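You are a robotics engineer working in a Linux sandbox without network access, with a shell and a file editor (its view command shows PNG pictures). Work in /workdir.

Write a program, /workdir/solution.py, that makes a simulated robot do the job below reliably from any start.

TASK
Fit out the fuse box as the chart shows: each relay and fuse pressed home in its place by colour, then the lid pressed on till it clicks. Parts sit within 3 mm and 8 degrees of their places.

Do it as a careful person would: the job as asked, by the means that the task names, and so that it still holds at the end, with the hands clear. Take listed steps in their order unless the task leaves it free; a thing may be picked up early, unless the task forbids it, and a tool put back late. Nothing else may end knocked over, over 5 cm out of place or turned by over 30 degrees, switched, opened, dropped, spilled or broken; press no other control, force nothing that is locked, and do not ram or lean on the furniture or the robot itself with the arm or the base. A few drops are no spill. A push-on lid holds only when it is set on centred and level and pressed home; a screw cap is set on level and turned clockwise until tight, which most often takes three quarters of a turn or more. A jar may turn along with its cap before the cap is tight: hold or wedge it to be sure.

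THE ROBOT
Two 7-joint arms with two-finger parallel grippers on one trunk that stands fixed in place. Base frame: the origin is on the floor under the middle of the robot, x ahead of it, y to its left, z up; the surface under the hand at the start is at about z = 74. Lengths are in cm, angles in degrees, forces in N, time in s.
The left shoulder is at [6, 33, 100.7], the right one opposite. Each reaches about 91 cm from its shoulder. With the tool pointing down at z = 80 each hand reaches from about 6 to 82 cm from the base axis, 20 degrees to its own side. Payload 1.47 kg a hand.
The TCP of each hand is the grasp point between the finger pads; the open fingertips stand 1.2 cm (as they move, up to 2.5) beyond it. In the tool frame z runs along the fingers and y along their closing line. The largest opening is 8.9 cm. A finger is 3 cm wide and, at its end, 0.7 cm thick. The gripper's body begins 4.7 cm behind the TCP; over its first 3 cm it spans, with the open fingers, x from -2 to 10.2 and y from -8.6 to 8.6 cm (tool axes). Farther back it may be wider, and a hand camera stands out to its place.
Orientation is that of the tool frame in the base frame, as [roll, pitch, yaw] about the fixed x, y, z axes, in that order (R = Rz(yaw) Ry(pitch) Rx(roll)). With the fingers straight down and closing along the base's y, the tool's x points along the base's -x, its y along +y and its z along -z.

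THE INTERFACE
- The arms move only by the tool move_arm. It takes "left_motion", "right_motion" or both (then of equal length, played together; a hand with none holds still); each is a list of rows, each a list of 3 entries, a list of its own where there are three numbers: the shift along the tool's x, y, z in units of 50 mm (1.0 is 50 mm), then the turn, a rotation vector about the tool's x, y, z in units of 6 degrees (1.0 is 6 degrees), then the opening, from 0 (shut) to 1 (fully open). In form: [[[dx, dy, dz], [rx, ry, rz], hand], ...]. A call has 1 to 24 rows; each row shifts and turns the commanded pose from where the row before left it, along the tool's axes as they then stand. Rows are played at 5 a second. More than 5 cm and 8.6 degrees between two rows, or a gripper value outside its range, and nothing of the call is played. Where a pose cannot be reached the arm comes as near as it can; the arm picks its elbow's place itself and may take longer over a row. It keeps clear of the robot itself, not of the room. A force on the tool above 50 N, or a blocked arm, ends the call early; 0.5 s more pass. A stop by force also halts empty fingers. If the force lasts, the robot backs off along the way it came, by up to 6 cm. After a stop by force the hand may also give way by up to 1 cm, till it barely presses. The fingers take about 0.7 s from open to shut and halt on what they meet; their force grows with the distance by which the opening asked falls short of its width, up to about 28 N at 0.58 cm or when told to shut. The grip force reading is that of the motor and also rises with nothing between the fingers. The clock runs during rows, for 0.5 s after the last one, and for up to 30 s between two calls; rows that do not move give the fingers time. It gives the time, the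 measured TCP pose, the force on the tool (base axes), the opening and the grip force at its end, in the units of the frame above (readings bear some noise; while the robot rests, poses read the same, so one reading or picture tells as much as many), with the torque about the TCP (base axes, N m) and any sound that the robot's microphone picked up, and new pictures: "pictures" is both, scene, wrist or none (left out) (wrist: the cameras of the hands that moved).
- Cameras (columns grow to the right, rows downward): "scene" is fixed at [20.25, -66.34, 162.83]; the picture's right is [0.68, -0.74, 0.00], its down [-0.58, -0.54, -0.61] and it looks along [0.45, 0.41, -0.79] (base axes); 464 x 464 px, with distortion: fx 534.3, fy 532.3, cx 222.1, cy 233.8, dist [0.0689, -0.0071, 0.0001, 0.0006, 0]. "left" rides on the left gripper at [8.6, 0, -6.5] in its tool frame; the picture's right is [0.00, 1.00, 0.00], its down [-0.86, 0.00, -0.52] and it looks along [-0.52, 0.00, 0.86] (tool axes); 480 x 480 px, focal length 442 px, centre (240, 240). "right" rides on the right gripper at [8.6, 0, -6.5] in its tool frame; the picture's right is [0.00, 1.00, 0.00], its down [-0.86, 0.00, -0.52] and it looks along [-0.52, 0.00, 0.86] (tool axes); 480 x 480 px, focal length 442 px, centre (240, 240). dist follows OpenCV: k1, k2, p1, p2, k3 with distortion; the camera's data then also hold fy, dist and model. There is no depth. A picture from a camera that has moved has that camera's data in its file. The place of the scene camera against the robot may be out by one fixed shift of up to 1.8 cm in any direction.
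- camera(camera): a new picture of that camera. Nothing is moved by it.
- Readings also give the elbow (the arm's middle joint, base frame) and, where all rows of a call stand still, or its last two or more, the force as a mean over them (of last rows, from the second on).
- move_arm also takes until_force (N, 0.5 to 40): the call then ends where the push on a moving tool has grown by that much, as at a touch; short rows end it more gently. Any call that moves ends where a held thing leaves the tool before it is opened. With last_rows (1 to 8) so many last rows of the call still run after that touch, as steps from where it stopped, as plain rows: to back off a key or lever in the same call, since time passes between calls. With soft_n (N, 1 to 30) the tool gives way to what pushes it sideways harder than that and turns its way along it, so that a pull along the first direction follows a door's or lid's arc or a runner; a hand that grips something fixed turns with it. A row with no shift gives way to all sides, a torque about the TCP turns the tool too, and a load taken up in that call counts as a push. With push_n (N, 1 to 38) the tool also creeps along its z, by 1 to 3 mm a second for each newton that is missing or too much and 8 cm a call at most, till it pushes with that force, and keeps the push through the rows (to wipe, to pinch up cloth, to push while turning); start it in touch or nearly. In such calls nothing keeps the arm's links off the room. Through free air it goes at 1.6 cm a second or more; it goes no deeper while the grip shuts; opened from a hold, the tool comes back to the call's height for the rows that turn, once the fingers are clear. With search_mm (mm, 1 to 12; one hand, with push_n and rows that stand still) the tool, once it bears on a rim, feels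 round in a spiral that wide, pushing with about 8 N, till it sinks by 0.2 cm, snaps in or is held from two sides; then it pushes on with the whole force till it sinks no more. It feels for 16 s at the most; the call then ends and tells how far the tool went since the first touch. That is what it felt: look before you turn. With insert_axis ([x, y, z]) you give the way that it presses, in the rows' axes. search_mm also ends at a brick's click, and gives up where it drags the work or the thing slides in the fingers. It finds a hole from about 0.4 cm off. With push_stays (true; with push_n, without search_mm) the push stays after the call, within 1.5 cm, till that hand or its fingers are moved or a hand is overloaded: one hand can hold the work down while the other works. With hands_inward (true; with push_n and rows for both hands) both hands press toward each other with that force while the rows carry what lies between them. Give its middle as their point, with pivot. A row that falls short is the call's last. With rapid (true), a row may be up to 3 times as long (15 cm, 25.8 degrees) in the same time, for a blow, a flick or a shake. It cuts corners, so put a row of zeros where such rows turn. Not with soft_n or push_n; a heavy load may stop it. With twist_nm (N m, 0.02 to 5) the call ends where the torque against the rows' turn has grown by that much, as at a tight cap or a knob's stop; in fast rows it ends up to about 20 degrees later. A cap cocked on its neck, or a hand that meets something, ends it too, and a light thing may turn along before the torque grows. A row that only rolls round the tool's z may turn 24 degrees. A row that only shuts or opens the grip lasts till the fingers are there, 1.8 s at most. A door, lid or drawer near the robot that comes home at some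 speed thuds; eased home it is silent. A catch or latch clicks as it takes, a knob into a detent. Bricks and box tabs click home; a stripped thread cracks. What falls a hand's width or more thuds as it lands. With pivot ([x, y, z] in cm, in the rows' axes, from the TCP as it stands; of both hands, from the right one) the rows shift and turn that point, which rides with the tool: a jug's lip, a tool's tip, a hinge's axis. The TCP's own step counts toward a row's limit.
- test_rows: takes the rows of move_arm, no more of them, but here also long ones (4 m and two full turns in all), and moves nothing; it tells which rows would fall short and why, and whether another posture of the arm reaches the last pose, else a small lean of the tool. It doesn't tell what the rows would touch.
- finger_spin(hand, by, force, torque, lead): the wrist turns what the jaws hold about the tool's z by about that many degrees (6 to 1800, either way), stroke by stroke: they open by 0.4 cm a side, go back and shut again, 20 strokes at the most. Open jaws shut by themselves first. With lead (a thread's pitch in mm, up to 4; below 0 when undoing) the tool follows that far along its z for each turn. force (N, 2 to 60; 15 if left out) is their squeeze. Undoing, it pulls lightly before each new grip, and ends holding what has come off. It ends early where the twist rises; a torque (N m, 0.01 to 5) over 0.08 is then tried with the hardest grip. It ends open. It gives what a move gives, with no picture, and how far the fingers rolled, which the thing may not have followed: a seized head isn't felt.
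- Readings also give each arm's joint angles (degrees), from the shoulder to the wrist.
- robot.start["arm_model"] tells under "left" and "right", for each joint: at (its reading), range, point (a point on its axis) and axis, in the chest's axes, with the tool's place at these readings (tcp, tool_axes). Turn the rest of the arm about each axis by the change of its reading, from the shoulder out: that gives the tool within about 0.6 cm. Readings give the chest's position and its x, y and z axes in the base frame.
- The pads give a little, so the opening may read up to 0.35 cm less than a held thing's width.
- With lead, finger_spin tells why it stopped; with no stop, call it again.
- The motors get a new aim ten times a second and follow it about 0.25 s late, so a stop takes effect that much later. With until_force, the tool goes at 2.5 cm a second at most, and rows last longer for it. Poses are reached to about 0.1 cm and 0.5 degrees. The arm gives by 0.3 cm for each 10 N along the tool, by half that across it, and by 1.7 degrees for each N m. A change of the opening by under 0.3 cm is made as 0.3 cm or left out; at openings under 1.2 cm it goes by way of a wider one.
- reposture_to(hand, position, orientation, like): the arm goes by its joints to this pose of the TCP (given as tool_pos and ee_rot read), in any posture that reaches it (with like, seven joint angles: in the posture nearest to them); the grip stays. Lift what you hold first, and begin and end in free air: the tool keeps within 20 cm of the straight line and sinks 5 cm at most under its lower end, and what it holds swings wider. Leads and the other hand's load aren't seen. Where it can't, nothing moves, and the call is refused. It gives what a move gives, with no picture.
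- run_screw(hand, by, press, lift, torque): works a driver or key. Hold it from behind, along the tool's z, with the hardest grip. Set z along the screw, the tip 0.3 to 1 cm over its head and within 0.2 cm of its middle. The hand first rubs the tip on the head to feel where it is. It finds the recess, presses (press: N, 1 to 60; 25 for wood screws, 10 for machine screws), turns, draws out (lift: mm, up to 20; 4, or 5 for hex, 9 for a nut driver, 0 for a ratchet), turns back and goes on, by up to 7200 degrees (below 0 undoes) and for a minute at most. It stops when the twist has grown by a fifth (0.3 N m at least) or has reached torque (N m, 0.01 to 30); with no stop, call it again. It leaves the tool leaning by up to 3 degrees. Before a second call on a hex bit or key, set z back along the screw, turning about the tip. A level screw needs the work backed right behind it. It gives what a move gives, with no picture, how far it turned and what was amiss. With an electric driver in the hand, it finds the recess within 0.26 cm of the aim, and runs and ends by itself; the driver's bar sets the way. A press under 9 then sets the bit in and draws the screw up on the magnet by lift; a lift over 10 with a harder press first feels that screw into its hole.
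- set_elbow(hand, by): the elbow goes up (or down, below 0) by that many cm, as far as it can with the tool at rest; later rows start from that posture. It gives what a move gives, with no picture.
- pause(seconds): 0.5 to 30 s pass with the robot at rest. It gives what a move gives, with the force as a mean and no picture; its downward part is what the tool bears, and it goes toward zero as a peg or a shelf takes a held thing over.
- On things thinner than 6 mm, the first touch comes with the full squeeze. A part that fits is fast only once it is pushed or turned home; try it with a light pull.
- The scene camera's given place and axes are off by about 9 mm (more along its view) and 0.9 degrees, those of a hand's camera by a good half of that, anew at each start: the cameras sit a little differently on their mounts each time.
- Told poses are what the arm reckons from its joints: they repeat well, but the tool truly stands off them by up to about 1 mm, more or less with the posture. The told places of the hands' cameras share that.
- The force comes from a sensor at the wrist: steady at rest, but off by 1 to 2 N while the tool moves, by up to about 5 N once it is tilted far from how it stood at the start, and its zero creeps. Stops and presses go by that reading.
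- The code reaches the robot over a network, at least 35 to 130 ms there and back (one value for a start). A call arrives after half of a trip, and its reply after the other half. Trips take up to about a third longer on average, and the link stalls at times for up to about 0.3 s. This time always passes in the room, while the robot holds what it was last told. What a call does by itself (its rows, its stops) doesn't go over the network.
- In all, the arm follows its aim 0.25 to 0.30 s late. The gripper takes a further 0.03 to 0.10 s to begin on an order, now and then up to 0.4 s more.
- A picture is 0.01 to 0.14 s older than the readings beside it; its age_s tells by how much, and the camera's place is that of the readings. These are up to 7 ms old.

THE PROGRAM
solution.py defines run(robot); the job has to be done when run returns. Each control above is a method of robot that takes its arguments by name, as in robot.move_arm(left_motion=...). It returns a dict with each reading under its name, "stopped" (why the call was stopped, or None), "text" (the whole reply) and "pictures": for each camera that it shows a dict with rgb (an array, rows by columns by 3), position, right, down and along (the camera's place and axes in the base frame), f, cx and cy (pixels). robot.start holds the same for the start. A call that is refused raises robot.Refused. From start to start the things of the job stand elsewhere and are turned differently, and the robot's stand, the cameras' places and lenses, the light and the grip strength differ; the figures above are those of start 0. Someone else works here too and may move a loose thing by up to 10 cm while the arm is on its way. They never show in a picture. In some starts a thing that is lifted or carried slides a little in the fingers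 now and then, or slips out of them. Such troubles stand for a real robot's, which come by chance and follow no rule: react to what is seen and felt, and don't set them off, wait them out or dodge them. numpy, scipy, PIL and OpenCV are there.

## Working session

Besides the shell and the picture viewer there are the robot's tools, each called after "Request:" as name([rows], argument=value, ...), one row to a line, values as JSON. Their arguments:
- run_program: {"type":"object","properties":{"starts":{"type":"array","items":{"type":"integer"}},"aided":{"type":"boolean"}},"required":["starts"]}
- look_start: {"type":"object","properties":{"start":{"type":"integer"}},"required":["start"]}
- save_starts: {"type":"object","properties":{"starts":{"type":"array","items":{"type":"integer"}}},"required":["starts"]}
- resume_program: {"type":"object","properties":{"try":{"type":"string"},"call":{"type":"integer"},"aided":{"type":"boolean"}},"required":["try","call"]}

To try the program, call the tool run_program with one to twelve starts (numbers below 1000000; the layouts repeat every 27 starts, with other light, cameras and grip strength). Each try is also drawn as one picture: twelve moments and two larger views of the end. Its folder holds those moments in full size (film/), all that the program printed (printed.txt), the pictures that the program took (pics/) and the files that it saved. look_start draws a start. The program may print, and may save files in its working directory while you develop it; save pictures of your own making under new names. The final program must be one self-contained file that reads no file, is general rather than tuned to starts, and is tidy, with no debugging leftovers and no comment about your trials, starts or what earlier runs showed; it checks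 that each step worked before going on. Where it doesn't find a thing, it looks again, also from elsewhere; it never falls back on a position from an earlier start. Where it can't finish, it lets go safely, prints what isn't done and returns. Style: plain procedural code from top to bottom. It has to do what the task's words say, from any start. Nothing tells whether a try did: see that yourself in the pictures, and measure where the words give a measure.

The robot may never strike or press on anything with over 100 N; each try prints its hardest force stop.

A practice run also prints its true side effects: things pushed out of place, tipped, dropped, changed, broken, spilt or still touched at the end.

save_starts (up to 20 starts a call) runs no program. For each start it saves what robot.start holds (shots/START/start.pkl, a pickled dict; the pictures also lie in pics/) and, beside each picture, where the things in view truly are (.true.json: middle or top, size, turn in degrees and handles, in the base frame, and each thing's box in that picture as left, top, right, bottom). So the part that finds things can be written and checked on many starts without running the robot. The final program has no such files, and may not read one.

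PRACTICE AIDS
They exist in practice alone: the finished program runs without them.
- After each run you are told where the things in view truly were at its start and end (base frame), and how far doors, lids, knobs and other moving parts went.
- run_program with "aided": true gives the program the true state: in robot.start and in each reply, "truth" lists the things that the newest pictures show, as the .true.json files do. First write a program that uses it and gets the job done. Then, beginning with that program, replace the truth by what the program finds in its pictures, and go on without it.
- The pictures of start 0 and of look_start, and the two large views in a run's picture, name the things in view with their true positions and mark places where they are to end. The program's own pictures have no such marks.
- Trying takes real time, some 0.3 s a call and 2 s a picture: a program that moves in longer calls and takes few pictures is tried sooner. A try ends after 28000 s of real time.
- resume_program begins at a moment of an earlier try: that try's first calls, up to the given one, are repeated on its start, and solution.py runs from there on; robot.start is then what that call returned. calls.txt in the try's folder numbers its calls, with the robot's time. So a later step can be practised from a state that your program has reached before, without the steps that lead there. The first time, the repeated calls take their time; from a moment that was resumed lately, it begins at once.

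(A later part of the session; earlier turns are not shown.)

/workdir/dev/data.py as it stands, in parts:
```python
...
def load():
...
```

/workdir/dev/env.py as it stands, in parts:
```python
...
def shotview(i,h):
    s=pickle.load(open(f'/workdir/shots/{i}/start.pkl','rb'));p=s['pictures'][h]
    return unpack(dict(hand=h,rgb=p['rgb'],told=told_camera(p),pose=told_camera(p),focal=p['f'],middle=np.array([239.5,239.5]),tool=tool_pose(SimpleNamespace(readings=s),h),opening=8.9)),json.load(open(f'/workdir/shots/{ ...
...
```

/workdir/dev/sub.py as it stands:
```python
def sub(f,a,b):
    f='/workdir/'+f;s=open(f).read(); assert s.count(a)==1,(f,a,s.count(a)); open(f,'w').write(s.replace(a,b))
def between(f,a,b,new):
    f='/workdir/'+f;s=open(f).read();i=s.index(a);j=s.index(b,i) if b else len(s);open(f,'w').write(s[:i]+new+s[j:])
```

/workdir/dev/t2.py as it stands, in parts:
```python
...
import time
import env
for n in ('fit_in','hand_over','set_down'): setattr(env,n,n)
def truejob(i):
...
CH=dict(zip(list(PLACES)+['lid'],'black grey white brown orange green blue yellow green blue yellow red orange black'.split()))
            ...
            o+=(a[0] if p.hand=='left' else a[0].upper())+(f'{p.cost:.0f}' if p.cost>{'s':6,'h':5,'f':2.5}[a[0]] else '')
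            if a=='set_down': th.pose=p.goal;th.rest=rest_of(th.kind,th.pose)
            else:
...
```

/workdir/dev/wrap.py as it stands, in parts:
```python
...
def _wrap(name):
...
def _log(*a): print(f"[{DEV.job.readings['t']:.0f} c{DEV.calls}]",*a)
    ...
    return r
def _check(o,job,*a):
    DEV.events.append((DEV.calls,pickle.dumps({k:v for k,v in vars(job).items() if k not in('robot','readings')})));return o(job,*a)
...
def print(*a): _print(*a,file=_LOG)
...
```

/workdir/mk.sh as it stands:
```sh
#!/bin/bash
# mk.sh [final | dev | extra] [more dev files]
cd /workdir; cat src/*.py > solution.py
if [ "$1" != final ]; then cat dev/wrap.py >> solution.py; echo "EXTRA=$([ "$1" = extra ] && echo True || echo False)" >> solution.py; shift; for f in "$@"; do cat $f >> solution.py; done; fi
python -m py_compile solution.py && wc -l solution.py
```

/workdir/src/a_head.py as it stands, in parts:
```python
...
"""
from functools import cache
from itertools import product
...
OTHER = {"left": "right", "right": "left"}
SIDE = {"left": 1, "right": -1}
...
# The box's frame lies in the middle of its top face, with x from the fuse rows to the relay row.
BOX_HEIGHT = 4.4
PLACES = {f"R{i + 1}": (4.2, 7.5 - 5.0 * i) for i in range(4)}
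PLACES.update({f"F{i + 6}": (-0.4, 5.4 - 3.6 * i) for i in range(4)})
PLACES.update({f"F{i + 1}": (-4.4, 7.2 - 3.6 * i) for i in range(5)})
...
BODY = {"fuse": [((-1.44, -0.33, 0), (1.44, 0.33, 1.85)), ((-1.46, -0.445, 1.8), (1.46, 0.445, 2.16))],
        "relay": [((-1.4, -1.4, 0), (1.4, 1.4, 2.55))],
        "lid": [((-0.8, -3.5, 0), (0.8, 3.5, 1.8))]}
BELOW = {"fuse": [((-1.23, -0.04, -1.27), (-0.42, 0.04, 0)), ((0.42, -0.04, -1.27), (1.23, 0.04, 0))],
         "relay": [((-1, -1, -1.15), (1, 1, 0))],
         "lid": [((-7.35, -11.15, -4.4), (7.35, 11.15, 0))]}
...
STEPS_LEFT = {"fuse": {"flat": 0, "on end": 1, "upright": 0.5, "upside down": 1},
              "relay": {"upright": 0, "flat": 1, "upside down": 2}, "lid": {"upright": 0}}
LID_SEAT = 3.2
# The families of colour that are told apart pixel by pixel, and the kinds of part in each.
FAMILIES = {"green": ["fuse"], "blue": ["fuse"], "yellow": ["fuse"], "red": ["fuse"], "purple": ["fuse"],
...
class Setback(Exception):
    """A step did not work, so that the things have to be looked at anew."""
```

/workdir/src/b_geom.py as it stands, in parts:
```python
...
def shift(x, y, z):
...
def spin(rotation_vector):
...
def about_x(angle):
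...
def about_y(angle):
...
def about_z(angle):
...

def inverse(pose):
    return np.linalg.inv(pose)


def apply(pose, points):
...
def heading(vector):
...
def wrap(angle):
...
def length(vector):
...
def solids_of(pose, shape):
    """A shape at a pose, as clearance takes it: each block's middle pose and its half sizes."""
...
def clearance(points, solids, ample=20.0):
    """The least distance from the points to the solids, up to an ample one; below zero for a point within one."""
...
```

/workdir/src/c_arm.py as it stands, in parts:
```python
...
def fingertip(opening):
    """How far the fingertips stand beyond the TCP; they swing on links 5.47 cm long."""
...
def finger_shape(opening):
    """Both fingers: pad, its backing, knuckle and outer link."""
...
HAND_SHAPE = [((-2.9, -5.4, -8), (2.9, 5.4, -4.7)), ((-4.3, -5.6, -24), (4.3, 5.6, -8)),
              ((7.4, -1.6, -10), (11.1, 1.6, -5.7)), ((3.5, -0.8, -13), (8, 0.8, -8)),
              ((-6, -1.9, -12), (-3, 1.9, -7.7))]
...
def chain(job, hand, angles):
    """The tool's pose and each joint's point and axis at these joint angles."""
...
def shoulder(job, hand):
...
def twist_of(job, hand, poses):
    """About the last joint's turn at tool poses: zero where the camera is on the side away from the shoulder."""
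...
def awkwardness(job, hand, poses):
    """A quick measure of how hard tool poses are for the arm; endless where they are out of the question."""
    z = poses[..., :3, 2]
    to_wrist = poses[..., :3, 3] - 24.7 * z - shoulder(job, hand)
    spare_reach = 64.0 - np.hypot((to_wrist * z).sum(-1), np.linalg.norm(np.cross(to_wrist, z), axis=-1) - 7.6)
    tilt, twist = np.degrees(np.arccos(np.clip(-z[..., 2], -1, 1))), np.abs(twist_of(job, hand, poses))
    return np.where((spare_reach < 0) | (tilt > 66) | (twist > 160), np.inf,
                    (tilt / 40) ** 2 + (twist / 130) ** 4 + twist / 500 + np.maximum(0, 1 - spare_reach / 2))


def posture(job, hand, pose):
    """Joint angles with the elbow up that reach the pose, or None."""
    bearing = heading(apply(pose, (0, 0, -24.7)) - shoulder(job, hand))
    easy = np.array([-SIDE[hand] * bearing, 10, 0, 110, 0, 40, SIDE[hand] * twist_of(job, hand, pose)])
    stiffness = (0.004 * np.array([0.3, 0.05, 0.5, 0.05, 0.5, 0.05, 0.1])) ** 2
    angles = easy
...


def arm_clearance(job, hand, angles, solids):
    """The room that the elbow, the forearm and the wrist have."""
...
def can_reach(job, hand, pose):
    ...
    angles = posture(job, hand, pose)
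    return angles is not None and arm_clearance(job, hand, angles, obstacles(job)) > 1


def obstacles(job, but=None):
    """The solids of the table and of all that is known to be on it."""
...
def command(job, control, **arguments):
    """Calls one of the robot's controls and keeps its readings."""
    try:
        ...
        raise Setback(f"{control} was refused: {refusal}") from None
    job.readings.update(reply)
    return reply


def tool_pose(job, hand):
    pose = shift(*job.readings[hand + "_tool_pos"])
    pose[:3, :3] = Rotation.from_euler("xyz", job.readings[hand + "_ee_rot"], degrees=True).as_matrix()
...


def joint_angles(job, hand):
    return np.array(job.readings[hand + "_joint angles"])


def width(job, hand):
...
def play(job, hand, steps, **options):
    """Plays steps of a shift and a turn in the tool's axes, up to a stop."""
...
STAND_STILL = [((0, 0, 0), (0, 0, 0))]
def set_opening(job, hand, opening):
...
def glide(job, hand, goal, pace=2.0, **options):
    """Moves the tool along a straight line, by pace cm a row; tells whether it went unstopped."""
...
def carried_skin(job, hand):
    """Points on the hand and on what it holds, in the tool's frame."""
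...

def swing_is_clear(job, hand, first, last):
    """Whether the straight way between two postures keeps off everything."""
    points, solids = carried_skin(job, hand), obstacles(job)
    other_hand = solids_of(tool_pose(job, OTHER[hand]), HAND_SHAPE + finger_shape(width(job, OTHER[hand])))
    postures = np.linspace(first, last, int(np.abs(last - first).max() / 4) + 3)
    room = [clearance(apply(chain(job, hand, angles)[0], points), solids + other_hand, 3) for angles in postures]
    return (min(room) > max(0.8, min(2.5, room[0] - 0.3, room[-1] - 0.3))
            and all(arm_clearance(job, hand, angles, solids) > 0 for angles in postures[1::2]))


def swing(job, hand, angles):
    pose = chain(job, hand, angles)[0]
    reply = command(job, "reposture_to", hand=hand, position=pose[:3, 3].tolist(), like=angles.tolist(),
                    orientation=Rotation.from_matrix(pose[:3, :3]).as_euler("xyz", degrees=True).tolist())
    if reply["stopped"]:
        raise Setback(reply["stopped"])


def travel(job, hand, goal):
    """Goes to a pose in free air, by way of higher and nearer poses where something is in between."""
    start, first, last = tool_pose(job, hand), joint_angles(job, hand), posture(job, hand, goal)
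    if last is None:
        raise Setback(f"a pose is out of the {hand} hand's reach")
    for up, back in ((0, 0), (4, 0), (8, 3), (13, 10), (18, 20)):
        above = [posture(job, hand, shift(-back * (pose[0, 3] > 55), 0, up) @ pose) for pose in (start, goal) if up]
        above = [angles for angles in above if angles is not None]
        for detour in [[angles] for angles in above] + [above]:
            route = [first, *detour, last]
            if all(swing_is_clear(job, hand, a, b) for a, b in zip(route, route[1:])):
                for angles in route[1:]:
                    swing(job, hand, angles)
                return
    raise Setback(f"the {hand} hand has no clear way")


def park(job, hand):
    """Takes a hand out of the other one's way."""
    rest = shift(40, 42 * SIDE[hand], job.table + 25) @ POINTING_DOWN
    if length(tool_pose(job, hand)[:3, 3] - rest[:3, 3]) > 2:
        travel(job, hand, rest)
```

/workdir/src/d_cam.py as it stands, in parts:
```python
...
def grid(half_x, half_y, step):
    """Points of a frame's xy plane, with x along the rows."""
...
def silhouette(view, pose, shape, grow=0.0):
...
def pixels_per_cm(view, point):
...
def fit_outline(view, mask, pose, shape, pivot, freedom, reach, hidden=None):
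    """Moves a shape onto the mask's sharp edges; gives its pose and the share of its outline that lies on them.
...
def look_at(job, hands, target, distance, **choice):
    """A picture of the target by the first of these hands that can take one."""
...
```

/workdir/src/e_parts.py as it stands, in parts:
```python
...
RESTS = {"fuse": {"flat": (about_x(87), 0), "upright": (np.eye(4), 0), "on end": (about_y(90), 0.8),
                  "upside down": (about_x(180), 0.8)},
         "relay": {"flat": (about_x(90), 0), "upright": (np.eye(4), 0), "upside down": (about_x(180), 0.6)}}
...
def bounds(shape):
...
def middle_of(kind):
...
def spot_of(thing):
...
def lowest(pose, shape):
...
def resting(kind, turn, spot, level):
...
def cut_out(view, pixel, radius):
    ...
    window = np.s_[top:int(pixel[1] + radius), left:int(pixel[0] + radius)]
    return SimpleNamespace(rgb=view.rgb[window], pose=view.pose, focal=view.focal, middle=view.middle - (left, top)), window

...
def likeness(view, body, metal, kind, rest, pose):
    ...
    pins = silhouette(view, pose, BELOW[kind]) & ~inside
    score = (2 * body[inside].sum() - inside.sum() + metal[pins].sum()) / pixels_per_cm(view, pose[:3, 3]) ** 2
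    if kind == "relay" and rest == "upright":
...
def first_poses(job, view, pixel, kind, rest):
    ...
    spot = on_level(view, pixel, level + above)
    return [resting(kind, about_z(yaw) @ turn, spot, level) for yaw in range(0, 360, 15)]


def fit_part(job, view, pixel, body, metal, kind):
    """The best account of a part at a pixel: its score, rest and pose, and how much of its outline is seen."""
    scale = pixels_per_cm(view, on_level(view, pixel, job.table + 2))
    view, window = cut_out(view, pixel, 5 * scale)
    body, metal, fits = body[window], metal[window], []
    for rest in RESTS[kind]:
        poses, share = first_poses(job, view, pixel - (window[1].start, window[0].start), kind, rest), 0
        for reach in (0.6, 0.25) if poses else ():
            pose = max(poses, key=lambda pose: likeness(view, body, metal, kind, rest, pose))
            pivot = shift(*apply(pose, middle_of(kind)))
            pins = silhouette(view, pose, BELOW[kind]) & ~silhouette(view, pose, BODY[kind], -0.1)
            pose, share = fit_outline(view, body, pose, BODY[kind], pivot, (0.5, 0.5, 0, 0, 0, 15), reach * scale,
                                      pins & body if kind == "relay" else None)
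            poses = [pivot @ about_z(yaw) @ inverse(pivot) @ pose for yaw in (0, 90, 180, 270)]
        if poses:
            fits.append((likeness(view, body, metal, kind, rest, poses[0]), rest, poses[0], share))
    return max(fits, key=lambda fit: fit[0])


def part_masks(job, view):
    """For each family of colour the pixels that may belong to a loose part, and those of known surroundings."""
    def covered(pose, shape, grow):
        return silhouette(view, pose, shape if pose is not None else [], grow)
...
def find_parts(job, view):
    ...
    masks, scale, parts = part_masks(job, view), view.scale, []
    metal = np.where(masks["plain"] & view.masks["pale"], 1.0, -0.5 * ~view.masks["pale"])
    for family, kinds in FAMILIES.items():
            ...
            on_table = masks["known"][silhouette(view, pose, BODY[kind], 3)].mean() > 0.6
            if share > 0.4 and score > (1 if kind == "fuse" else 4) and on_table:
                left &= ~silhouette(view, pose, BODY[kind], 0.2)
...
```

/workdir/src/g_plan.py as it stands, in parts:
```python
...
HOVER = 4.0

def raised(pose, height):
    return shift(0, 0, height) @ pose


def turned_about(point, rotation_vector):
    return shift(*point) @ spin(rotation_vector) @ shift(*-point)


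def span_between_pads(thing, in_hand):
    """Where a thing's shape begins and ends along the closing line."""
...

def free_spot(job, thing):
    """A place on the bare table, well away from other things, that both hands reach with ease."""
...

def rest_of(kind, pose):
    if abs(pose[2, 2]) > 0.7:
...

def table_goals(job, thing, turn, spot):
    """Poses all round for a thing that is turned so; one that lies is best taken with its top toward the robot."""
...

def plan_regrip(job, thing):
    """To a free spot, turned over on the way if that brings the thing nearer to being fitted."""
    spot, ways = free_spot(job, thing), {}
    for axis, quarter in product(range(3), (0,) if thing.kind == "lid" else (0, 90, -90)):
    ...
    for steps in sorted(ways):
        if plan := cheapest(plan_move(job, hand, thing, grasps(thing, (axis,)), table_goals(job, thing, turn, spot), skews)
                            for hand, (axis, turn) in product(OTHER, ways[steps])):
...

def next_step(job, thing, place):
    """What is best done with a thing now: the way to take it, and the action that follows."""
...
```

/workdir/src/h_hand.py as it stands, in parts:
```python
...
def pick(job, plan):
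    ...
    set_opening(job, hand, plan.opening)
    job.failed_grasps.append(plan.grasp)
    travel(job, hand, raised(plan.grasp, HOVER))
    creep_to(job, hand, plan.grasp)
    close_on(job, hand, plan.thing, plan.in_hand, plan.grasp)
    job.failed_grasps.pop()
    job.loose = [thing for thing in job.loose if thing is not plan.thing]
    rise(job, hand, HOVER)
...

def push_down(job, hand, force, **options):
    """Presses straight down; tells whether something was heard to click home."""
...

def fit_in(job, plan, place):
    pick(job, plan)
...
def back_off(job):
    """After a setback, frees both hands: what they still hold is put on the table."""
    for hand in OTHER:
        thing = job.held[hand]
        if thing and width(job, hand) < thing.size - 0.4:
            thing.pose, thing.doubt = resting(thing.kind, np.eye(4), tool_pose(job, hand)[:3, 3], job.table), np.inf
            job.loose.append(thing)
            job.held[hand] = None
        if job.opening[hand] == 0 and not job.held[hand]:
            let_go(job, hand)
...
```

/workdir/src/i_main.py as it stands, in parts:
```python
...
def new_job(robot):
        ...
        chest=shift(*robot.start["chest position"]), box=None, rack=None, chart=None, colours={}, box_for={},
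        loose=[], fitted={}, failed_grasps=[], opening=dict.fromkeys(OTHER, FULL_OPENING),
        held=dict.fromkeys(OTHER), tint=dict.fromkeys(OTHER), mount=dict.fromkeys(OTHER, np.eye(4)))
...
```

```bash
cd /workdir/dev && python - <<'E'
from sub import *
# perception
sub('src/e_parts.py','''focal=view.focal, middle=view.middle - (left, top)), window''','''focal=view.focal, scale=view.scale,
                           middle=view.middle - (left, top)), window''')
sub('src/e_parts.py','/ pixels_per_cm(view, pose[:3, 3]) ** 2','/ view.scale ** 2')
sub('src/e_parts.py','1.0, -0.5 * ~view.masks["pale"])','1.0, -1.0 * ~view.masks["pale"])')
between('src/e_parts.py','def fit_part','def part_masks','''def fit_part(job, view, pixel, body, metal, kind):
    """The best account of a part at a pixel: its score, rest and pose, and how much of its outline is seen."""
    view, window = cut_out(view, pixel, 5 * view.scale)
    body, metal, fits = body[window], metal[window], []
    for rest in RESTS[kind]:
        rate = partial(likeness, view, body, metal, kind, rest)
        guesses = first_poses(job, view, pixel - (window[1].start, window[0].start), kind, rest)
        for _ in range(2 if rest == "flat" else bool(guesses)):
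            pose = max(guesses, key=rate)
            guesses = [other for other in guesses if other[:3, 2] @ pose[:3, 2] < 0.6]
            for reach in (0.6, 0.25):
                pins = silhouette(view, pose, BELOW[kind]) & ~silhouette(view, pose, BODY[kind], -0.1)
                pose, share = fit_outline(view, body, pose, BODY[kind], shift(*apply(pose, middle_of(kind))),
                                          (0.5, 0.5, 0, 0, 0, 15), reach * view.scale,
                                          pins & body if kind == "relay" else None)
                pose = max((turned_about(apply(pose, middle_of(kind)), (0, 0, yaw)) @ pose
                            for yaw in (0, 90, 180, 270)), key=rate)
            fits.append((rate(pose) + 2 * share, rest, pose, share))
    return max(fits, key=lambda fit: fit[0])


''')
sub('src/e_parts.py','''    return [resting(kind, about_z(yaw) @ turn, spot, level) for yaw in range(0, 360, 15)]''','''    if rest != "flat":
        return [resting(kind, about_z(yaw) @ turn, spot, level) for yaw in range(0, 180, 15)]
    return [resting(kind, about_z(yaw) @ turn, spot, level) @ shift(0, 0, off_pins)
            for yaw, off_pins in product(range(0, 360, 15), (0, 0.4) if kind == "relay" else (0,))]''')
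sub('src/e_parts.py','score > (1 if kind == "fuse" else 4)','score > (2 if kind == "fuse" else 5)')
sub('src/a_head.py','import cache','import cache, partial')
between('src/g_plan.py','def raised','def span_between','')
sub('src/b_geom.py','def inverse','''def raised(pose, height):
    return shift(0, 0, height) @ pose


def turned_about(point, rotation_vector):
    return shift(*point) @ spin(rotation_vector) @ shift(*-point)


def inverse''')
# pressing
sub('src/c_arm.py','''    job.readings.update(reply)
''','''    job.readings.update(reply)
    job.clicked |= any(sound in str(reply.get("heard")) for sound in ("snap", "click"))
''')
sub('src/i_main.py','failed_grasps=[],','failed_grasps=[], clicked=False,')
sub('src/a_head.py','LID_SEAT = 3.2\n','')
sub('src/a_head.py','BOX_HEIGHT = 4.4\n','BOX_HEIGHT = 4.4\nLID_SEAT = 3.15\n')
between('src/h_hand.py','def push_down','def fit_in','''def push_down(job, hand, force, rows=10, **options):
    play(job, hand, STAND_STILL * rows, push_n=force, insert_axis=(-tool_pose(job, hand)[2, :3]).tolist(), **options)


def press_home(job, hand):
    """Presses firmly and straight till it clicks, then takes the load off."""
    for _ in range(3):
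        if not job.clicked:
            push_down(job, hand, 38, soft_n=4)
    push_down(job, hand, 1, 6, soft_n=2)


def press_with_fingertips(job, hand, thing):
    """Presses on a part's top with the shut hand, turned as it is; tells how far the part then stands proud."""
    top = apply(thing.pose, (0, 0, bounds(BODY[thing.kind])[1][2]))
    pose = tool_pose(job, hand)
    lean = pose[2, 0]
    tip = np.array([-np.clip(12 * lean, -1.1, 1.1), 0, fingertip(0) - 0.4]) - 0.4 * pose[2, :3]
    pose = shift(*top - apply(pose, tip)) @ pose
    set_opening(job, hand, 0)
    glide(job, hand, raised(pose, 2), 0.5, until_force=6)
    creep_to(job, hand, raised(pose, 1.2))
    glide(job, hand, raised(pose, -0.3), 0.2, until_force=4)
    press_home(job, hand)
    proud = tool_pose(job, hand)[2, 3] - pose[2, 3]
    rise(job, hand, HOVER)
    return proud


def insert(job, hand, place, seat):
    thing = job.held[hand]
    carry(job, hand, raised(seat, HOVER + 1))
    end = seat @ inverse(thing.in_hand)
    creep_to(job, hand, raised(end, job.box_for[hand][2, 3] - lowest(seat, thing.shape) + 0.4))
    job.clicked = False

    def is_in():
        return job.clicked or tool_pose(job, hand)[2, 3] < end[2, 3] + 0.65

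    if place == "lid":
        glide(job, hand, end, 0.15, until_force=4)
    for within in (4, 7):
        if not is_in():
            push_down(job, hand, 30, search_mm=within)
    if not is_in():
        raise Setback(f"the {thing.colour} {thing.kind} did not go into its place")
    if place == "lid":
        press_home(job, hand)
    thing.pose, job.fitted[place] = seat, thing
    let_go(job, hand)
    rise(job, hand, HOVER)
    thing.home = job.clicked
    if not job.clicked and place != "lid":
        thing.home = press_with_fingertips(job, hand, thing) < 0.15 or job.clicked


''')
sub('dev/wrap.py',"def _check(","""@_wrap('press_with_fingertips')
def _(o,job,*a):
    r=o(job,*a);_log('    tips',round(r,2),job.clicked);return r
def _check(""")
E
cat > mock.py <<'E'
import env,time
from env import *
from t2 import truejob,CH
class Robot:
    class Refused(Exception): pass
    def __init__(s,job): s.job=job;s.n=0;s.q=[]
    def put(s,h,q,pose):
        return {h+'_tool_pos':pose[:3,3],h+'_ee_rot':Rotation.from_matrix(pose[:3,:3]).as_euler('xyz',degrees=True),h+'_joint angles':q,'stopped':None}
    def reposture_to(s,hand,position,orientation,like):
        s.n+=1;s.q.append((hand,np.array(like)));return s.put(hand,like,chain(s.job,hand,np.array(like))[0])
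    def move_arm(s,left_motion=None,right_motion=None,**k):
        h='left' if left_motion else 'right';p=tool_pose(s.job,h)
        for m,t,g in left_motion or right_motion: p=p@shift(*np.multiply(m,5))@spin(np.multiply(t,6))
        q=posture(s.job,h,p)
        if q is None: print('   no IK',h,p[:3,3]);q=joint_angles(s.job,h)
        r=s.put(h,q,p);r[h+'_width']=g*8.9 or (s.size if not s.job.held[h] else width(s.job,h))
        if 'push_n' in k: r['heard']='snap'
        return r
co=env.close_on
def close_on(job,hand,thing,in_hand,grasp): job.robot.size=np.ptp(span_between_pads(thing,in_hand));co(job,hand,thing,in_hand,grasp)
env.close_on=close_on;env.take_picture=lambda job,h:None;env.check_hold=lambda *a,**k:None;env.note_hold=lambda *a,**k:None
def lp(job,place):
    t=candidates(job,place)[0];look_at(job,hands_near(job,spot_of(t)),spot_of(t),34 if place=='lid' else 21)
    if t.rest!='upright' or t.kind=='relay': t.pose=raised(t.pose,max(0,74-lowest(t.pose,t.shape)))
    return t
env.locate_part=lp;env.locate_lid=lambda job:lp(job,'lid')
for i in map(int,sys.argv[1:]):
    t0=time.time();R=Robot(None);R.start=pickle.load(open(f'/workdir/shots/{i}/start.pkl','rb'))
    job=R.job=new_job(R);vars(job).update(vars(truejob(i)));job.colours=CH
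    for p in CH:
        if candidates(job,p): fill_place(job,p)
    W=np.array([chain(job,h,q)[1][5] for h,q in R.q]);Q=np.array([q for h,q in R.q])
    print(i,len(job.fitted),'swings',R.n,'t',round(time.time()-t0),'wrist r min',np.hypot(W[:,0],W[:,1]).min().round(),Q.min(0).round(),Q.max(0).round(),flush=True)
E
sed -i "s/^import env$//; s/^for n in ('fit_in'.*//; s/a\[0\]/a.__name__[0]/g; s/a=='set_down'/a is set_down/" t2.py
export OMP_NUM_THREADS=1 OPENBLAS_NUM_THREADS=1; (timeout 550 python mock.py 0 2 3 4 6 7 9 10 11 12 13 >/tmp/a 2>&1 & timeout 550 python mock.py 16 17 18 19 20 21 23 24 25 26 >/tmp/b 2>&1; wait); cat /tmp/a /tmp/b | uniq -c| cut -c1-200
```

```text
      1 0 14 swings 115 t 18 wrist r min 24.0 [ -17.  -24.  -18.   55. -102.  -18. -133.] [ 76.  55.  31. 149.  83. 116. 147.]
      1 2 14 swings 130 t 18 wrist r min 31.0 [ -19.  -24.  -45.   42.  -71.  -11. -133.] [ 67.  67.  40. 148.  83. 122. 116.]
      1 3 14 swings 118 t 20 wrist r min 26.0 [ -16.  -24.  -13.   47.  -59.  -20. -152.] [ 63.  64.  16. 148. 113. 116. 112.]
      1 R2: the left hand has no clear way
      1 Traceback (most recent call last):
      1   File "/workdir/src/i_main.py", line 103, in fill_place
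      1     action(job, plan, place)
      1     ~~~~~~^^^^^^^^^^^^^^^^^^
      1   File "/workdir/src/h_hand.py", line 69, in set_down
      1     lower_onto_table(job, plan.hand, plan.goal)
      1     ~~~~~~~~~~~~~~~~^^^^^^^^^^^^^^^^^^^^^^^^^^^
      1   File "/workdir/src/h_hand.py", line 56, in lower_onto_table
      1     carry(job, hand, raised(goal, HOVER))
      1     ~~~~~^^^^^^^^^^^^^^^^^^^^^^^^^^^^^^^^
      1   File "/workdir/src/h_hand.py", line 50, in carry
      1     travel(job, hand, goal @ inverse(job.held[hand].in_hand))
      1     ~~~~~~^^^^^^^^^^^^^^^^^^^^^^^^^^^^^^^^^^^^^^^^^^^^^^^^^^^
      1   File "/workdir/src/c_arm.py", line 218, in travel
      1     raise Setback(f"the {hand} hand has no clear way")
      1 env.Setback: the left hand has no clear way
      1 
      1 During handling of the above exception, another exception occurred:
      1 
      1 Traceback (most recent call last):
      1   File "/workdir/dev/mock.py", line 31, in <module>
      1     if candidates(job,p): fill_place(job,p)
      1                           ~~~~~~~~~~^^^^^^^
      1   File "/workdir/src/i_main.py", line 106, in fill_place
      1     back_off(job)
      1     ~~~~~~~~^^^^^
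      1   File "/workdir/src/h_hand.py", line 170, in back_off
      1     lower_onto_table(job, hand, resting(thing.kind, shift(*-turn[:3, 3]) @ turn, free_spot(job, thing), job.table))
      1     ~~~~~~~~~~~~~~~~^^^^^^^^^^^^^^^^^^^^^^^^^^^^^^^^^^^^^^^^^^^^^^^^^^^^^^^^^^^^^^^^^^^^^^^^^^^^^^^^^^^^^^^^^^^^^^^
      1   File "/workdir/src/h_hand.py", line 56, in lower_onto_table
      1     carry(job, hand, raised(goal, HOVER))
      1     ~~~~~^^^^^^^^^^^^^^^^^^^^^^^^^^^^^^^^
      1   File "/workdir/src/h_hand.py", line 50, in carry
      1     travel(job, hand, goal @ inverse(job.held[hand].in_hand))
      1     ~~~~~~^^^^^^^^^^^^^^^^^^^^^^^^^^^^^^^^^^^^^^^^^^^^^^^^^^^
      1   File "/workdir/src/c_arm.py", line 208, in travel
      1     raise Setback(f"a pose is out of the {hand} hand's reach")
      1 env.Setback: a pose is out of the left hand's reach
      6 R2: the left hand has no clear way
      1 Traceback (most recent call last):
      1   File "/workdir/src/i_main.py", line 103, in fill_place
      1     action(job, plan, place)
      1     ~~~~~~^^^^^^^^^^^^^^^^^^
      1   File "/workdir/src/h_hand.py", line 69, in set_down
      1     lower_onto_table(job, plan.hand, plan.goal)
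      1     ~~~~~~~~~~~~~~~~^^^^^^^^^^^^^^^^^^^^^^^^^^^
      1   File "/workdir/src/h_hand.py", line 56, in lower_onto_table
      1     carry(job, hand, raised(goal, HOVER))
      1     ~~~~~^^^^^^^^^^^^^^^^^^^^^^^^^^^^^^^^
      1   File "/workdir/src/h_hand.py", line 50, in carry
      1     travel(job, hand, goal @ inverse(job.held[hand].in_hand))
      1     ~~~~~~^^^^^^^^^^^^^^^^^^^^^^^^^^^^^^^^^^^^^^^^^^^^^^^^^^^
      1   File "/workdir/src/c_arm.py", line 218, in travel
      1     raise Setback(f"the {hand} hand has no clear way")
      1 env.Setback: the left hand has no clear way
      1 
      1 During handling of the above exception, another exception occurred:
      1 
      1 Traceback (most recent call last):
      1   File "/workdir/dev/mock.py", line 31, in <module>
      1     if candidates(job,p): fill_place(job,p)
      1                           ~~~~~~~~~~^^^^^^^
      1   File "/workdir/src/i_main.py", line 106, in fill_place
      1     back_off(job)
      1     ~~~~~~~~^^^^^
      1   File "/workdir/src/h_hand.py", line 170, in back_off
      1     lower_onto_table(job, hand, resting(thing.kind, shift(*-turn[:3, 3]) @ turn, free_spot(job, thing), job.table))
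      1     ~~~~~~~~~~~~~~~~^^^^^^^^^^^^^^^^^^^^^^^^^^^^^^^^^^^^^^^^^^^^^^^^^^^^^^^^^^^^^^^^^^^^^^^^^^^^^^^^^^^^^^^^^^^^^^^
      1   File "/workdir/src/h_hand.py", line 56, in lower_onto_table
      1     carry(job, hand, raised(goal, HOVER))
      1     ~~~~~^^^^^^^^^^^^^^^^^^^^^^^^^^^^^^^^
      1   File "/workdir/src/h_hand.py", line 50, in carry
      1     travel(job, hand, goal @ inverse(job.held[hand].in_hand))
      1     ~~~~~~^^^^^^^^^^^^^^^^^^^^^^^^^^^^^^^^^^^^^^^^^^^^^^^^^^^
      1   File "/workdir/src/c_arm.py", line 208, in travel
      1     raise Setback(f"a pose is out of the {hand} hand's reach")
      1 env.Setback: a pose is out of the left hand's reach
```

```bash
cd /workdir/dev && sed '/^for i in map/,$d' mock.py > /tmp/m2.py && cat >> /tmp/m2.py <<'E'
tr=env.travel
def travel(job,hand,goal):
    try: tr(job,hand,goal)
    except Setback:
        a,b=joint_angles(job,hand),posture(job,hand,goal);print(a.round(),b.round(),tool_pose(job,hand)[:3,3],goal[:3,2:].T)
        print([posture(job,hand,raised(goal,u)) is not None for u in(4,8,13,18)])
        for q in np.linspace(a,b,7):
            p=chain(job,hand,q)[0];print(p[:3,3],round(clearance(apply(p,carried_skin(job,hand)),obstacles(job)),1),round(arm_clearance(job,hand,q,obstacles(job)),1))
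        print(job.arm_model[hand]['range'],np.round(job.arm_model[hand]['point'],1).tolist());os._exit(0)
env.travel=travel
E
sed -n '/^for i in map/,$p' mock.py >> /tmp/m2.py; cp /tmp/m2.py m2.py; python -u m2.py 4; python -u m2.py 16 | head -3
```

```text
[ 10.  30.   6. 141.  -3. -41.  -3.] [ 54.  48.  -5.  73. -15.  94. -27.] [59.25 16.32 80.92] [[-0.11  0.63 -0.77]
 [44.26 -1.5  82.24]]
[True, True, True, True]
[59.25 16.32 80.92] 4.0 8.6
[59.65 10.13 76.51] -1.2 6.1
[58.27  5.27 73.63] -4.7 2.6
[55.7   1.95 72.6 ] -6.3 2.1
[52.44  0.02 73.67] -5.3 2.6
[48.67 -0.97 76.93] -1.9 5.1
[44.26 -1.5  82.24] 4.0 10.1
[[-175.0, 175.0], [-116.0, 118.0], [-175.0, 175.0], [-3.0, 181.0], [-175.0, 175.0], [-95.0, 178.0], [-175.0, 175.0]] [[6.0, 33.0, 0.0], [6.0, 33.0, 0.0], [2.0, 36.4, 28.8], [6.6, 34.0, 29.7], [37.4, 17.9, 25.1], [37.4, 17.9, 25.1], [44.1, 14.3, 15.4]]
[ -1.   9.  19. 137.  43.   6. -55.] [ 66.  38. -39. 138.  24. -29.  22.] [57.24 19.96 86.45] [[ 0.76  0.08 -0.64]
 [59.89 17.73 81.32]]
[True, True, True, True]Traceback (most recent call last):
  File "/workdir/dev/m2.py", line 29, in travel
    try: tr(job,hand,goal)
         ~~^^^^^^^^^^^^^^^
  File "/workdir/src/c_arm.py", line 218, in travel
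    raise Setback(f"the {hand} hand has no clear way")
env.Setback: the left hand has no clear way

During handling of the above exception, another exception occurred:

Traceback (most recent call last):
  File "/workdir/dev/m2.py", line 41, in <module>
    if candidates(job,p): fill_place(job,p)
                          ~~~~~~~~~~^^^^^^^
  File "/workdir/src/i_main.py", line 103, in fill_place
    action(job, plan, place)
    ~~~~~~^^^^^^^^^^^^^^^^^^
  File "/workdir/src/h_hand.py", line 68, in set_down
    pick(job, plan)
    ~~~~^^^^^^^^^^^
  File "/workdir/src/h_hand.py", line 39, in pick
    travel(job, hand, raised(plan.grasp, HOVER))
    ~~~~~~^^^^^^^^^^^^^^^^^^^^^^^^^^^^^^^^^^^^^^
  File "/workdir/dev/m2.py", line 34, in travel
    p=chain(job,hand,q)[0];print(p[:3,3],round(clearance(apply(p,carried_skin(job,hand)),obstacles(job)),1),round(arm_clearance(job,hand,q,obstacles(job)),1))
                           ~~~~~^^^^^^^^^^^^^^^^^^^^^^^^^^^^^^^^^^^^^^^^^^^^^^^^^^^^^^^^^^^^^^^^^^^^^^^^^^^^^^^^^^^^^^^^^^^^^^^^^^^^^^^^^^^^^^^^^^^^^^^^^^^^^^
BrokenPipeError: [Errno 32] Broken pipe
```

```bash
cd /workdir/dev && python - <<'E'
from sub import *
between('src/c_arm.py','def swing_is_clear','def park','''def swing_is_clear(job, hand, first, last):
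    """Whether the straight way between two postures keeps off everything and hardly dips."""
    points, solids = carried_skin(job, hand), obstacles(job)
    other_hand = solids_of(tool_pose(job, OTHER[hand]), HAND_SHAPE + finger_shape(width(job, OTHER[hand])))
    postures = np.linspace(first, last, int(np.abs(last - first).max() / 4) + 3)
    poses = np.array([chain(job, hand, angles)[0] for angles in postures])

    def room(pose):
        return clearance(apply(pose, points), solids + other_hand, 2.8)

    needed = max(0.6, min(room(poses[0]), room(poses[-1])) - 0.3)
    return (poses[:, 2, 3].min() > poses[[0, -1], 2, 3].min() - 3 and all(room(pose) > needed for pose in poses[1:])
            and all(arm_clearance(job, hand, angles, solids) > 0 for angles in postures[1::2]))


def legs(job, hand, first, last, splits=2):
    """Postures that lead to the last one with the tool near the straight line; none if something is in between."""
    if swing_is_clear(job, hand, first, last):
        return [last]
    halfway = chain(job, hand, (first + last) / 2)[0]
    halfway[:3, 3] = (chain(job, hand, first)[0] + chain(job, hand, last)[0])[:3, 3] / 2
    middle = posture(job, hand, raised(halfway, splits)) if splits else None
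    before = [] if middle is None else legs(job, hand, first, middle, splits - 1)
    after = before and legs(job, hand, middle, last, splits - 1)
    return after and before + after


def swing(job, hand, angles):
    """Goes to a posture by the joints; tells whether the robot found a way there."""
    pose = chain(job, hand, angles)[0]
    try:
        reply = command(job, "reposture_to", hand=hand, position=pose[:3, 3].tolist(), like=angles.tolist(),
                        orientation=Rotation.from_matrix(pose[:3, :3]).as_euler("xyz", degrees=True).tolist())
    except Setback:
        return False
    if reply["stopped"]:
        raise Setback(reply["stopped"])
    return True


def travel(job, hand, goal):
    """Goes to a pose in free air, by way of higher and nearer poses where something is in between."""
    last = posture(job, hand, goal)
    if last is None:
        raise Setback(f"a pose is out of the {hand} hand's reach")
    for up, back in ((0, 0), (4, 0), (8, 3), (13, 10), (18, 20)):
        above = [posture(job, hand, shift(-back * (pose[0, 3] > 55), 0, up) @ pose)
                 for pose in (tool_pose(job, hand), goal) if up]
        stops = [joint_angles(job, hand), *(angles for angles in above if angles is not None), last]
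        route = [legs(job, hand, first, second) for first, second in zip(stops, stops[1:])]
        if all(route) and all(swing(job, hand, angles) for stretch in route for angles in stretch):
            return
    raise Setback(f"the {hand} hand has no clear way")


''')
between('src/h_hand.py','    for hand in OTHER:\n        if thing := job.held',None,'''    for hand in OTHER:
        if job.held[hand]:
            park(job, OTHER[hand])
            lower_onto_table(job, hand, plan_putting_aside(job, hand))


''')
sub('src/g_plan.py','def next_step','''def plan_putting_aside(job, hand):
    """A pose on the table for the thing that a hand holds."""
    thing, solids, goals = job.held[hand], obstacles(job), []
    spot = free_spot(job, thing)
    for turn in (np.eye(4), about_x(90), about_x(-90), about_y(90), about_y(-90), about_x(180)):
        steps = STEPS_LEFT[thing.kind].get(rest_of(thing.kind, turn), np.inf)
        goals += [(2 * steps + extra + awkwardness(job, hand, pose @ inverse(thing.in_hand)), pose)
                  for pose, extra in table_goals(job, thing, turn, spot)]
    for drop, (cost, pose) in product((0, 0.4, 1), sorted(goals, key=lambda goal: goal[0])):
        end = raised(pose, drop) @ inverse(thing.in_hand)
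        if cost < np.inf and room_for_hand(end, thing.size + 1.6, solids) > 0 and can_reach(job, hand, end):
            return raised(pose, drop)
    raise Setback(f"there is no place to put the {thing.colour} {thing.kind} down")


def next_step''')
E
export OMP_NUM_THREADS=1 OPENBLAS_NUM_THREADS=1; (timeout 570 python mock.py 0 1 2 3 4 5 6 7 8 9 10 11 12 13 >/tmp/a 2>&1 & timeout 570 python mock.py 14 15 16 17 18 19 20 21 22 23 24 25 26 >/tmp/b 2>&1; wait); cat /tmp/a /tmp/b | uniq -c| cut -c1-55 | head -50
```

```text
      1 0 14 swings 129 t 20 wrist r min 24.0 [ -17.  -
      1 1 14 swings 144 t 36 wrist r min 25.0 [ -30.  -
      1 2 14 swings 145 t 22 wrist r min 31.0 [ -19.  -
      1 3 14 swings 133 t 22 wrist r min 28.0 [ -16.  -
      1 4 14 swings 116 t 11 wrist r min 29.0 [ -35.  -
      1 R2: a pose is out of the left hand's reach
      1 5 14 swings 139 t 33 wrist r min 26.0 [ -15.  -
      8 R1: the left hand has no clear way
      8 R2: the left hand has no clear way
      8 R3: the left hand has no clear way
      8 R4: the left hand has no clear way
      8 F6: the left hand has no clear way
      8 F7: the left hand has no clear way
      8 F8: the left hand has no clear way
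      8 F9: the left hand has no clear way
      8 F1: the left hand has no clear way
      8 F2: the left hand has no clear way
      8 F3: the left hand has no clear way
      8 F4: the left hand has no clear way
      8 F5: the left hand has no clear way
      8 lid: the left hand has no clear way
      1 6 0 swings 1 t 39 wrist r min 52.0 [-15. -24.  
      1 7 14 swings 128 t 35 wrist r min 23.0 [ -15.  -
      1 8 14 swings 142 t 21 wrist r min 31.0 [ -18.  -
      1 9 14 swings 135 t 20 wrist r min 27.0 [ -16.  -
      1 10 14 swings 133 t 13 wrist r min 29.0 [ -24.  
      1 11 14 swings 134 t 13 wrist r min 27.0 [ -22.  
      1 12 14 swings 153 t 22 wrist r min 29.0 [ -19.  
      1 13 14 swings 130 t 21 wrist r min 26.0 [ -20.  
      1 14 14 swings 148 t 66 wrist r min 22.0 [ -21.  
      1 15 14 swings 141 t 28 wrist r min 28.0 [ -27.  
      1 16 14 swings 105 t 9 wrist r min 26.0 [ -29.  -
      1 17 14 swings 126 t 20 wrist r min 29.0 [ -16.  
      1 18 14 swings 138 t 16 wrist r min 25.0 [ -32.  
      1 19 14 swings 128 t 11 wrist r min 29.0 [ -15.  
      1 20 14 swings 124 t 21 wrist r min 22.0 [ -17.  
      3 R3: the left hand has no clear way
      1 21 14 swings 155 t 32 wrist r min 25.0 [ -28.  
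      1 22 14 swings 130 t 15 wrist r min 25.0 [ -19.  
      1 23 14 swings 130 t 22 wrist r min 31.0 [ -23.  
      1 24 14 swings 130 t 10 wrist r min 22.0 [ -18.  
      1 25 14 swings 149 t 40 wrist r min 22.0 [ -22.  
      1 26 14 swings 127 t 21 wrist r min 22.0 [ -19.  
```

```bash
cd /workdir/dev && sed -i 's/print(job.arm_model\[hand\].*os._exit/print(tool_pose(job,OTHER[hand])[:3,3]);os._exit/; s/b.round()/b is not None and b.round()/' m2.py; python -u m2.py 6; python -u m2.py 21; python -u m2.py 5 2>&1 | head -3
```

```text
[ -81.   41.  109.  117.  -39.   82. -139.] [ 27.  27. -12. 109. -15.  15.  32.] [ 49.08  26.09 100.34] [[ 0.52  0.   -0.86]
 [69.57 15.14 87.53]]
[True, True, True, True]
[ 49.07  26.14 100.28] 20.0 12.0
[51.25 20.67 92.51] 13.8 12.0
[52.92 17.15 85.55] 6.1 12.0
[55.26 15.69 80.45] 1.2 9.7
[59.03 15.62 78.46] -0.1 7.6
[64.17 15.78 80.64] 1.1 9.2
[69.57 15.14 87.53] 8.7 12.0
[ 40. -42.  99.]
[-15. -24.   0. 136.   0.  68. -15.] [105.  39. -42. 141.  25. -29.  25.] [40. 42. 99.] [[ 0.68 -0.35 -0.64]
 [40.38 -9.18 80.92]]
[True, True, True, True]
[40. 42. 99.] 20.0 12.0
[46.8  32.92 93.94] 17.2 12.0
[50.05 22.94 88.58] 11.7 12.0
[50.26 13.66 83.53] 6.4 12.0
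[48.5   5.64 79.86] 2.4 11.3
[45.43 -1.66 78.74] 1.0 8.3
[40.38 -9.17 80.93] 1.5 8.5
[ 40. -42.  99.]
[ 34.  51. -10.  70. -20.  59. -84.] False [69.86  8.85 81.87] [[ 0.83 -0.35 -0.42]
 [39.73 -5.04 81.58]]
[True, True, True, True]
```

```bash
cd /workdir/dev && python - <<'E'
from sub import *
sub('src/c_arm.py','''def posture(job, hand, pose):
    """Joint angles with the elbow up that reach the pose, or None."""
    bearing = heading(apply(pose, (0, 0, -24.7)) - shoulder(job, hand))
    easy = np.array([-SIDE[hand] * bearing, 10, 0, 110, 0, 40, SIDE[hand] * twist_of(job, hand, pose)])
''','''def posture(job, hand, pose, easy=None):
    """Joint angles that reach the pose, near the easy ones or else with the elbow up; None if there are none."""
    if easy is None:
        bearing = heading(apply(pose, (0, 0, -24.7)) - shoulder(job, hand))
        easy = np.array([-SIDE[hand] * bearing, 10, 0, 110, 0, 40, SIDE[hand] * twist_of(job, hand, pose)])
''')
between('src/c_arm.py','    halfway = chain','    before = ','''    between = (first + last) / 2
    halfway = chain(job, hand, between)[0]
    halfway[:3, 3] = (chain(job, hand, first)[0] + chain(job, hand, last)[0])[:3, 3] / 2
    middle = posture(job, hand, raised(halfway, splits), between) if splits else None
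''')
between('src/c_arm.py','    to_wrist = poses','def posture','''    wrist = poses[..., :3, 3] - 24.7 * z
    to_wrist = wrist - shoulder(job, hand)
    stretch = np.hypot((to_wrist * z).sum(-1), np.linalg.norm(np.cross(to_wrist, z), axis=-1) - 7.6)
    leeway = np.min([(64 - stretch) / 2, (stretch - 22) / 6, (np.hypot(wrist[..., 0], wrist[..., 1]) - 27) / 8], 0)
    tilt, twist = np.degrees(np.arccos(np.clip(-z[..., 2], -1, 1))), np.abs(twist_of(job, hand, poses))
    return np.where((leeway < 0) | (tilt > 66) | (twist > 160), np.inf,
                    (tilt / 40) ** 2 + (twist / 130) ** 4 + twist / 500 + np.maximum(0, 1 - leeway))


''')
sub('src/c_arm.py','return angles is not None and arm_clearance','return angles is not None and angles[3] < 147 and arm_clearance')
between('src/g_plan.py','def free_spot','def rest_of','''def free_spots(job, thing):
    """Places on the bare table, well away from other things, that are reached with ease; each with a cost."""
    solids, spots = obstacles(job, thing)[1:], []
    sideways, room = ((0, -18, 18), 7) if thing.kind != "lid" else ((45 * SIDE[fitting_hand(job)],), 15)
    for y in sideways:
        rated = [(room - clearance(offset[None] + (47, y, job.table), solids, room) + 0.1 * length(offset) + abs(y) / 60,
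                  offset + (47, y, job.table)) for offset in grid(10, 8, 2).reshape(-1, 3)]
        spots.append(min(rated, key=lambda entry: entry[0]))
    return spots


''')
between('src/g_plan.py','def table_goals','def plan_regrip','''def table_goals(job, thing, turn, spots):
    """Poses all round for a thing that is turned so; one that lies is best taken with its top toward the robot."""
    poses = [resting(thing.kind, about_z(yaw) @ turn, (0, 0), 0) for yaw in range(0, 360, 20)]
    return [(shift(*spot) @ pose, cost + 1 + pose[0, 2]) for (cost, spot), pose in product(spots, poses)]


'''.replace('job, thing, turn','thing, turn'))
sub('src/g_plan.py','spot, ways = free_spot(job','spots, ways = free_spots(job')
sub('src/g_plan.py','table_goals(job, thing, turn, spot), skews','table_goals(thing, turn, spots), skews')
sub('src/g_plan.py','spot = free_spot(job','spots = free_spots(job')
sub('src/g_plan.py','table_goals(job, thing, turn, spot)]','table_goals(thing, turn, spots)]')
sub('src/h_hand.py','    job.failed_grasps.append(plan.grasp)\n','')
sub('src/h_hand.py','    job.failed_grasps.pop()\n','')
sub('src/i_main.py','''            action(job, plan, place)
''','''            job.failed_grasps.append(plan.grasp)
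            action(job, plan, place)
            job.failed_grasps.pop()
''')
E
export OMP_NUM_THREADS=1 OPENBLAS_NUM_THREADS=1; (timeout 570 python mock.py 0 1 2 3 4 5 6 7 8 9 10 11 12 13 >/tmp/a 2>&1 & timeout 570 python mock.py 14 15 16 17 18 19 20 21 22 23 24 25 26 >/tmp/b 2>&1; wait); cat /tmp/a /tmp/b | uniq -c| cut -c7-55 | sed 's/wrist.*//' | paste -sd' '; cd ..; ./mk.sh extra
```

```text
1 0 14 swings 128 t 22  1 1 14 swings 147 t 36  1 2 14 swings 147 t 18  1 3 14 swings 136 t 22  1 4 14 swings 118 t 12  1 5 14 swings 147 t 25  1 6 14 swings 119 t 19  1 7 14 swings 143 t 33  1 8 14 swings 141 t 16  1 9 14 swings 139 t 18  1 10 14 swings 137 t 16  1 11 14 swings 132 t 17  1 12 14 swings 149 t 37  1 13 14 swings 134 t 31  1 14 14 swings 152 t 46  1 15 14 swings 146 t 27  1 16 14 swings 103 t 9  1 17 14 swings 132 t 23  1 18 14 swings 137 t 17  1 19 14 swings 132 t 11  1 20 14 swings 128 t 26  1 21 14 swings 154 t 30  1 22 14 swings 139 t 19  1 23 14 swings 131 t 24  1 24 14 swings 130 t 18  1 25 14 swings 158 t 55  1 26 14 swings 127 t 26 
1532 solution.py
```

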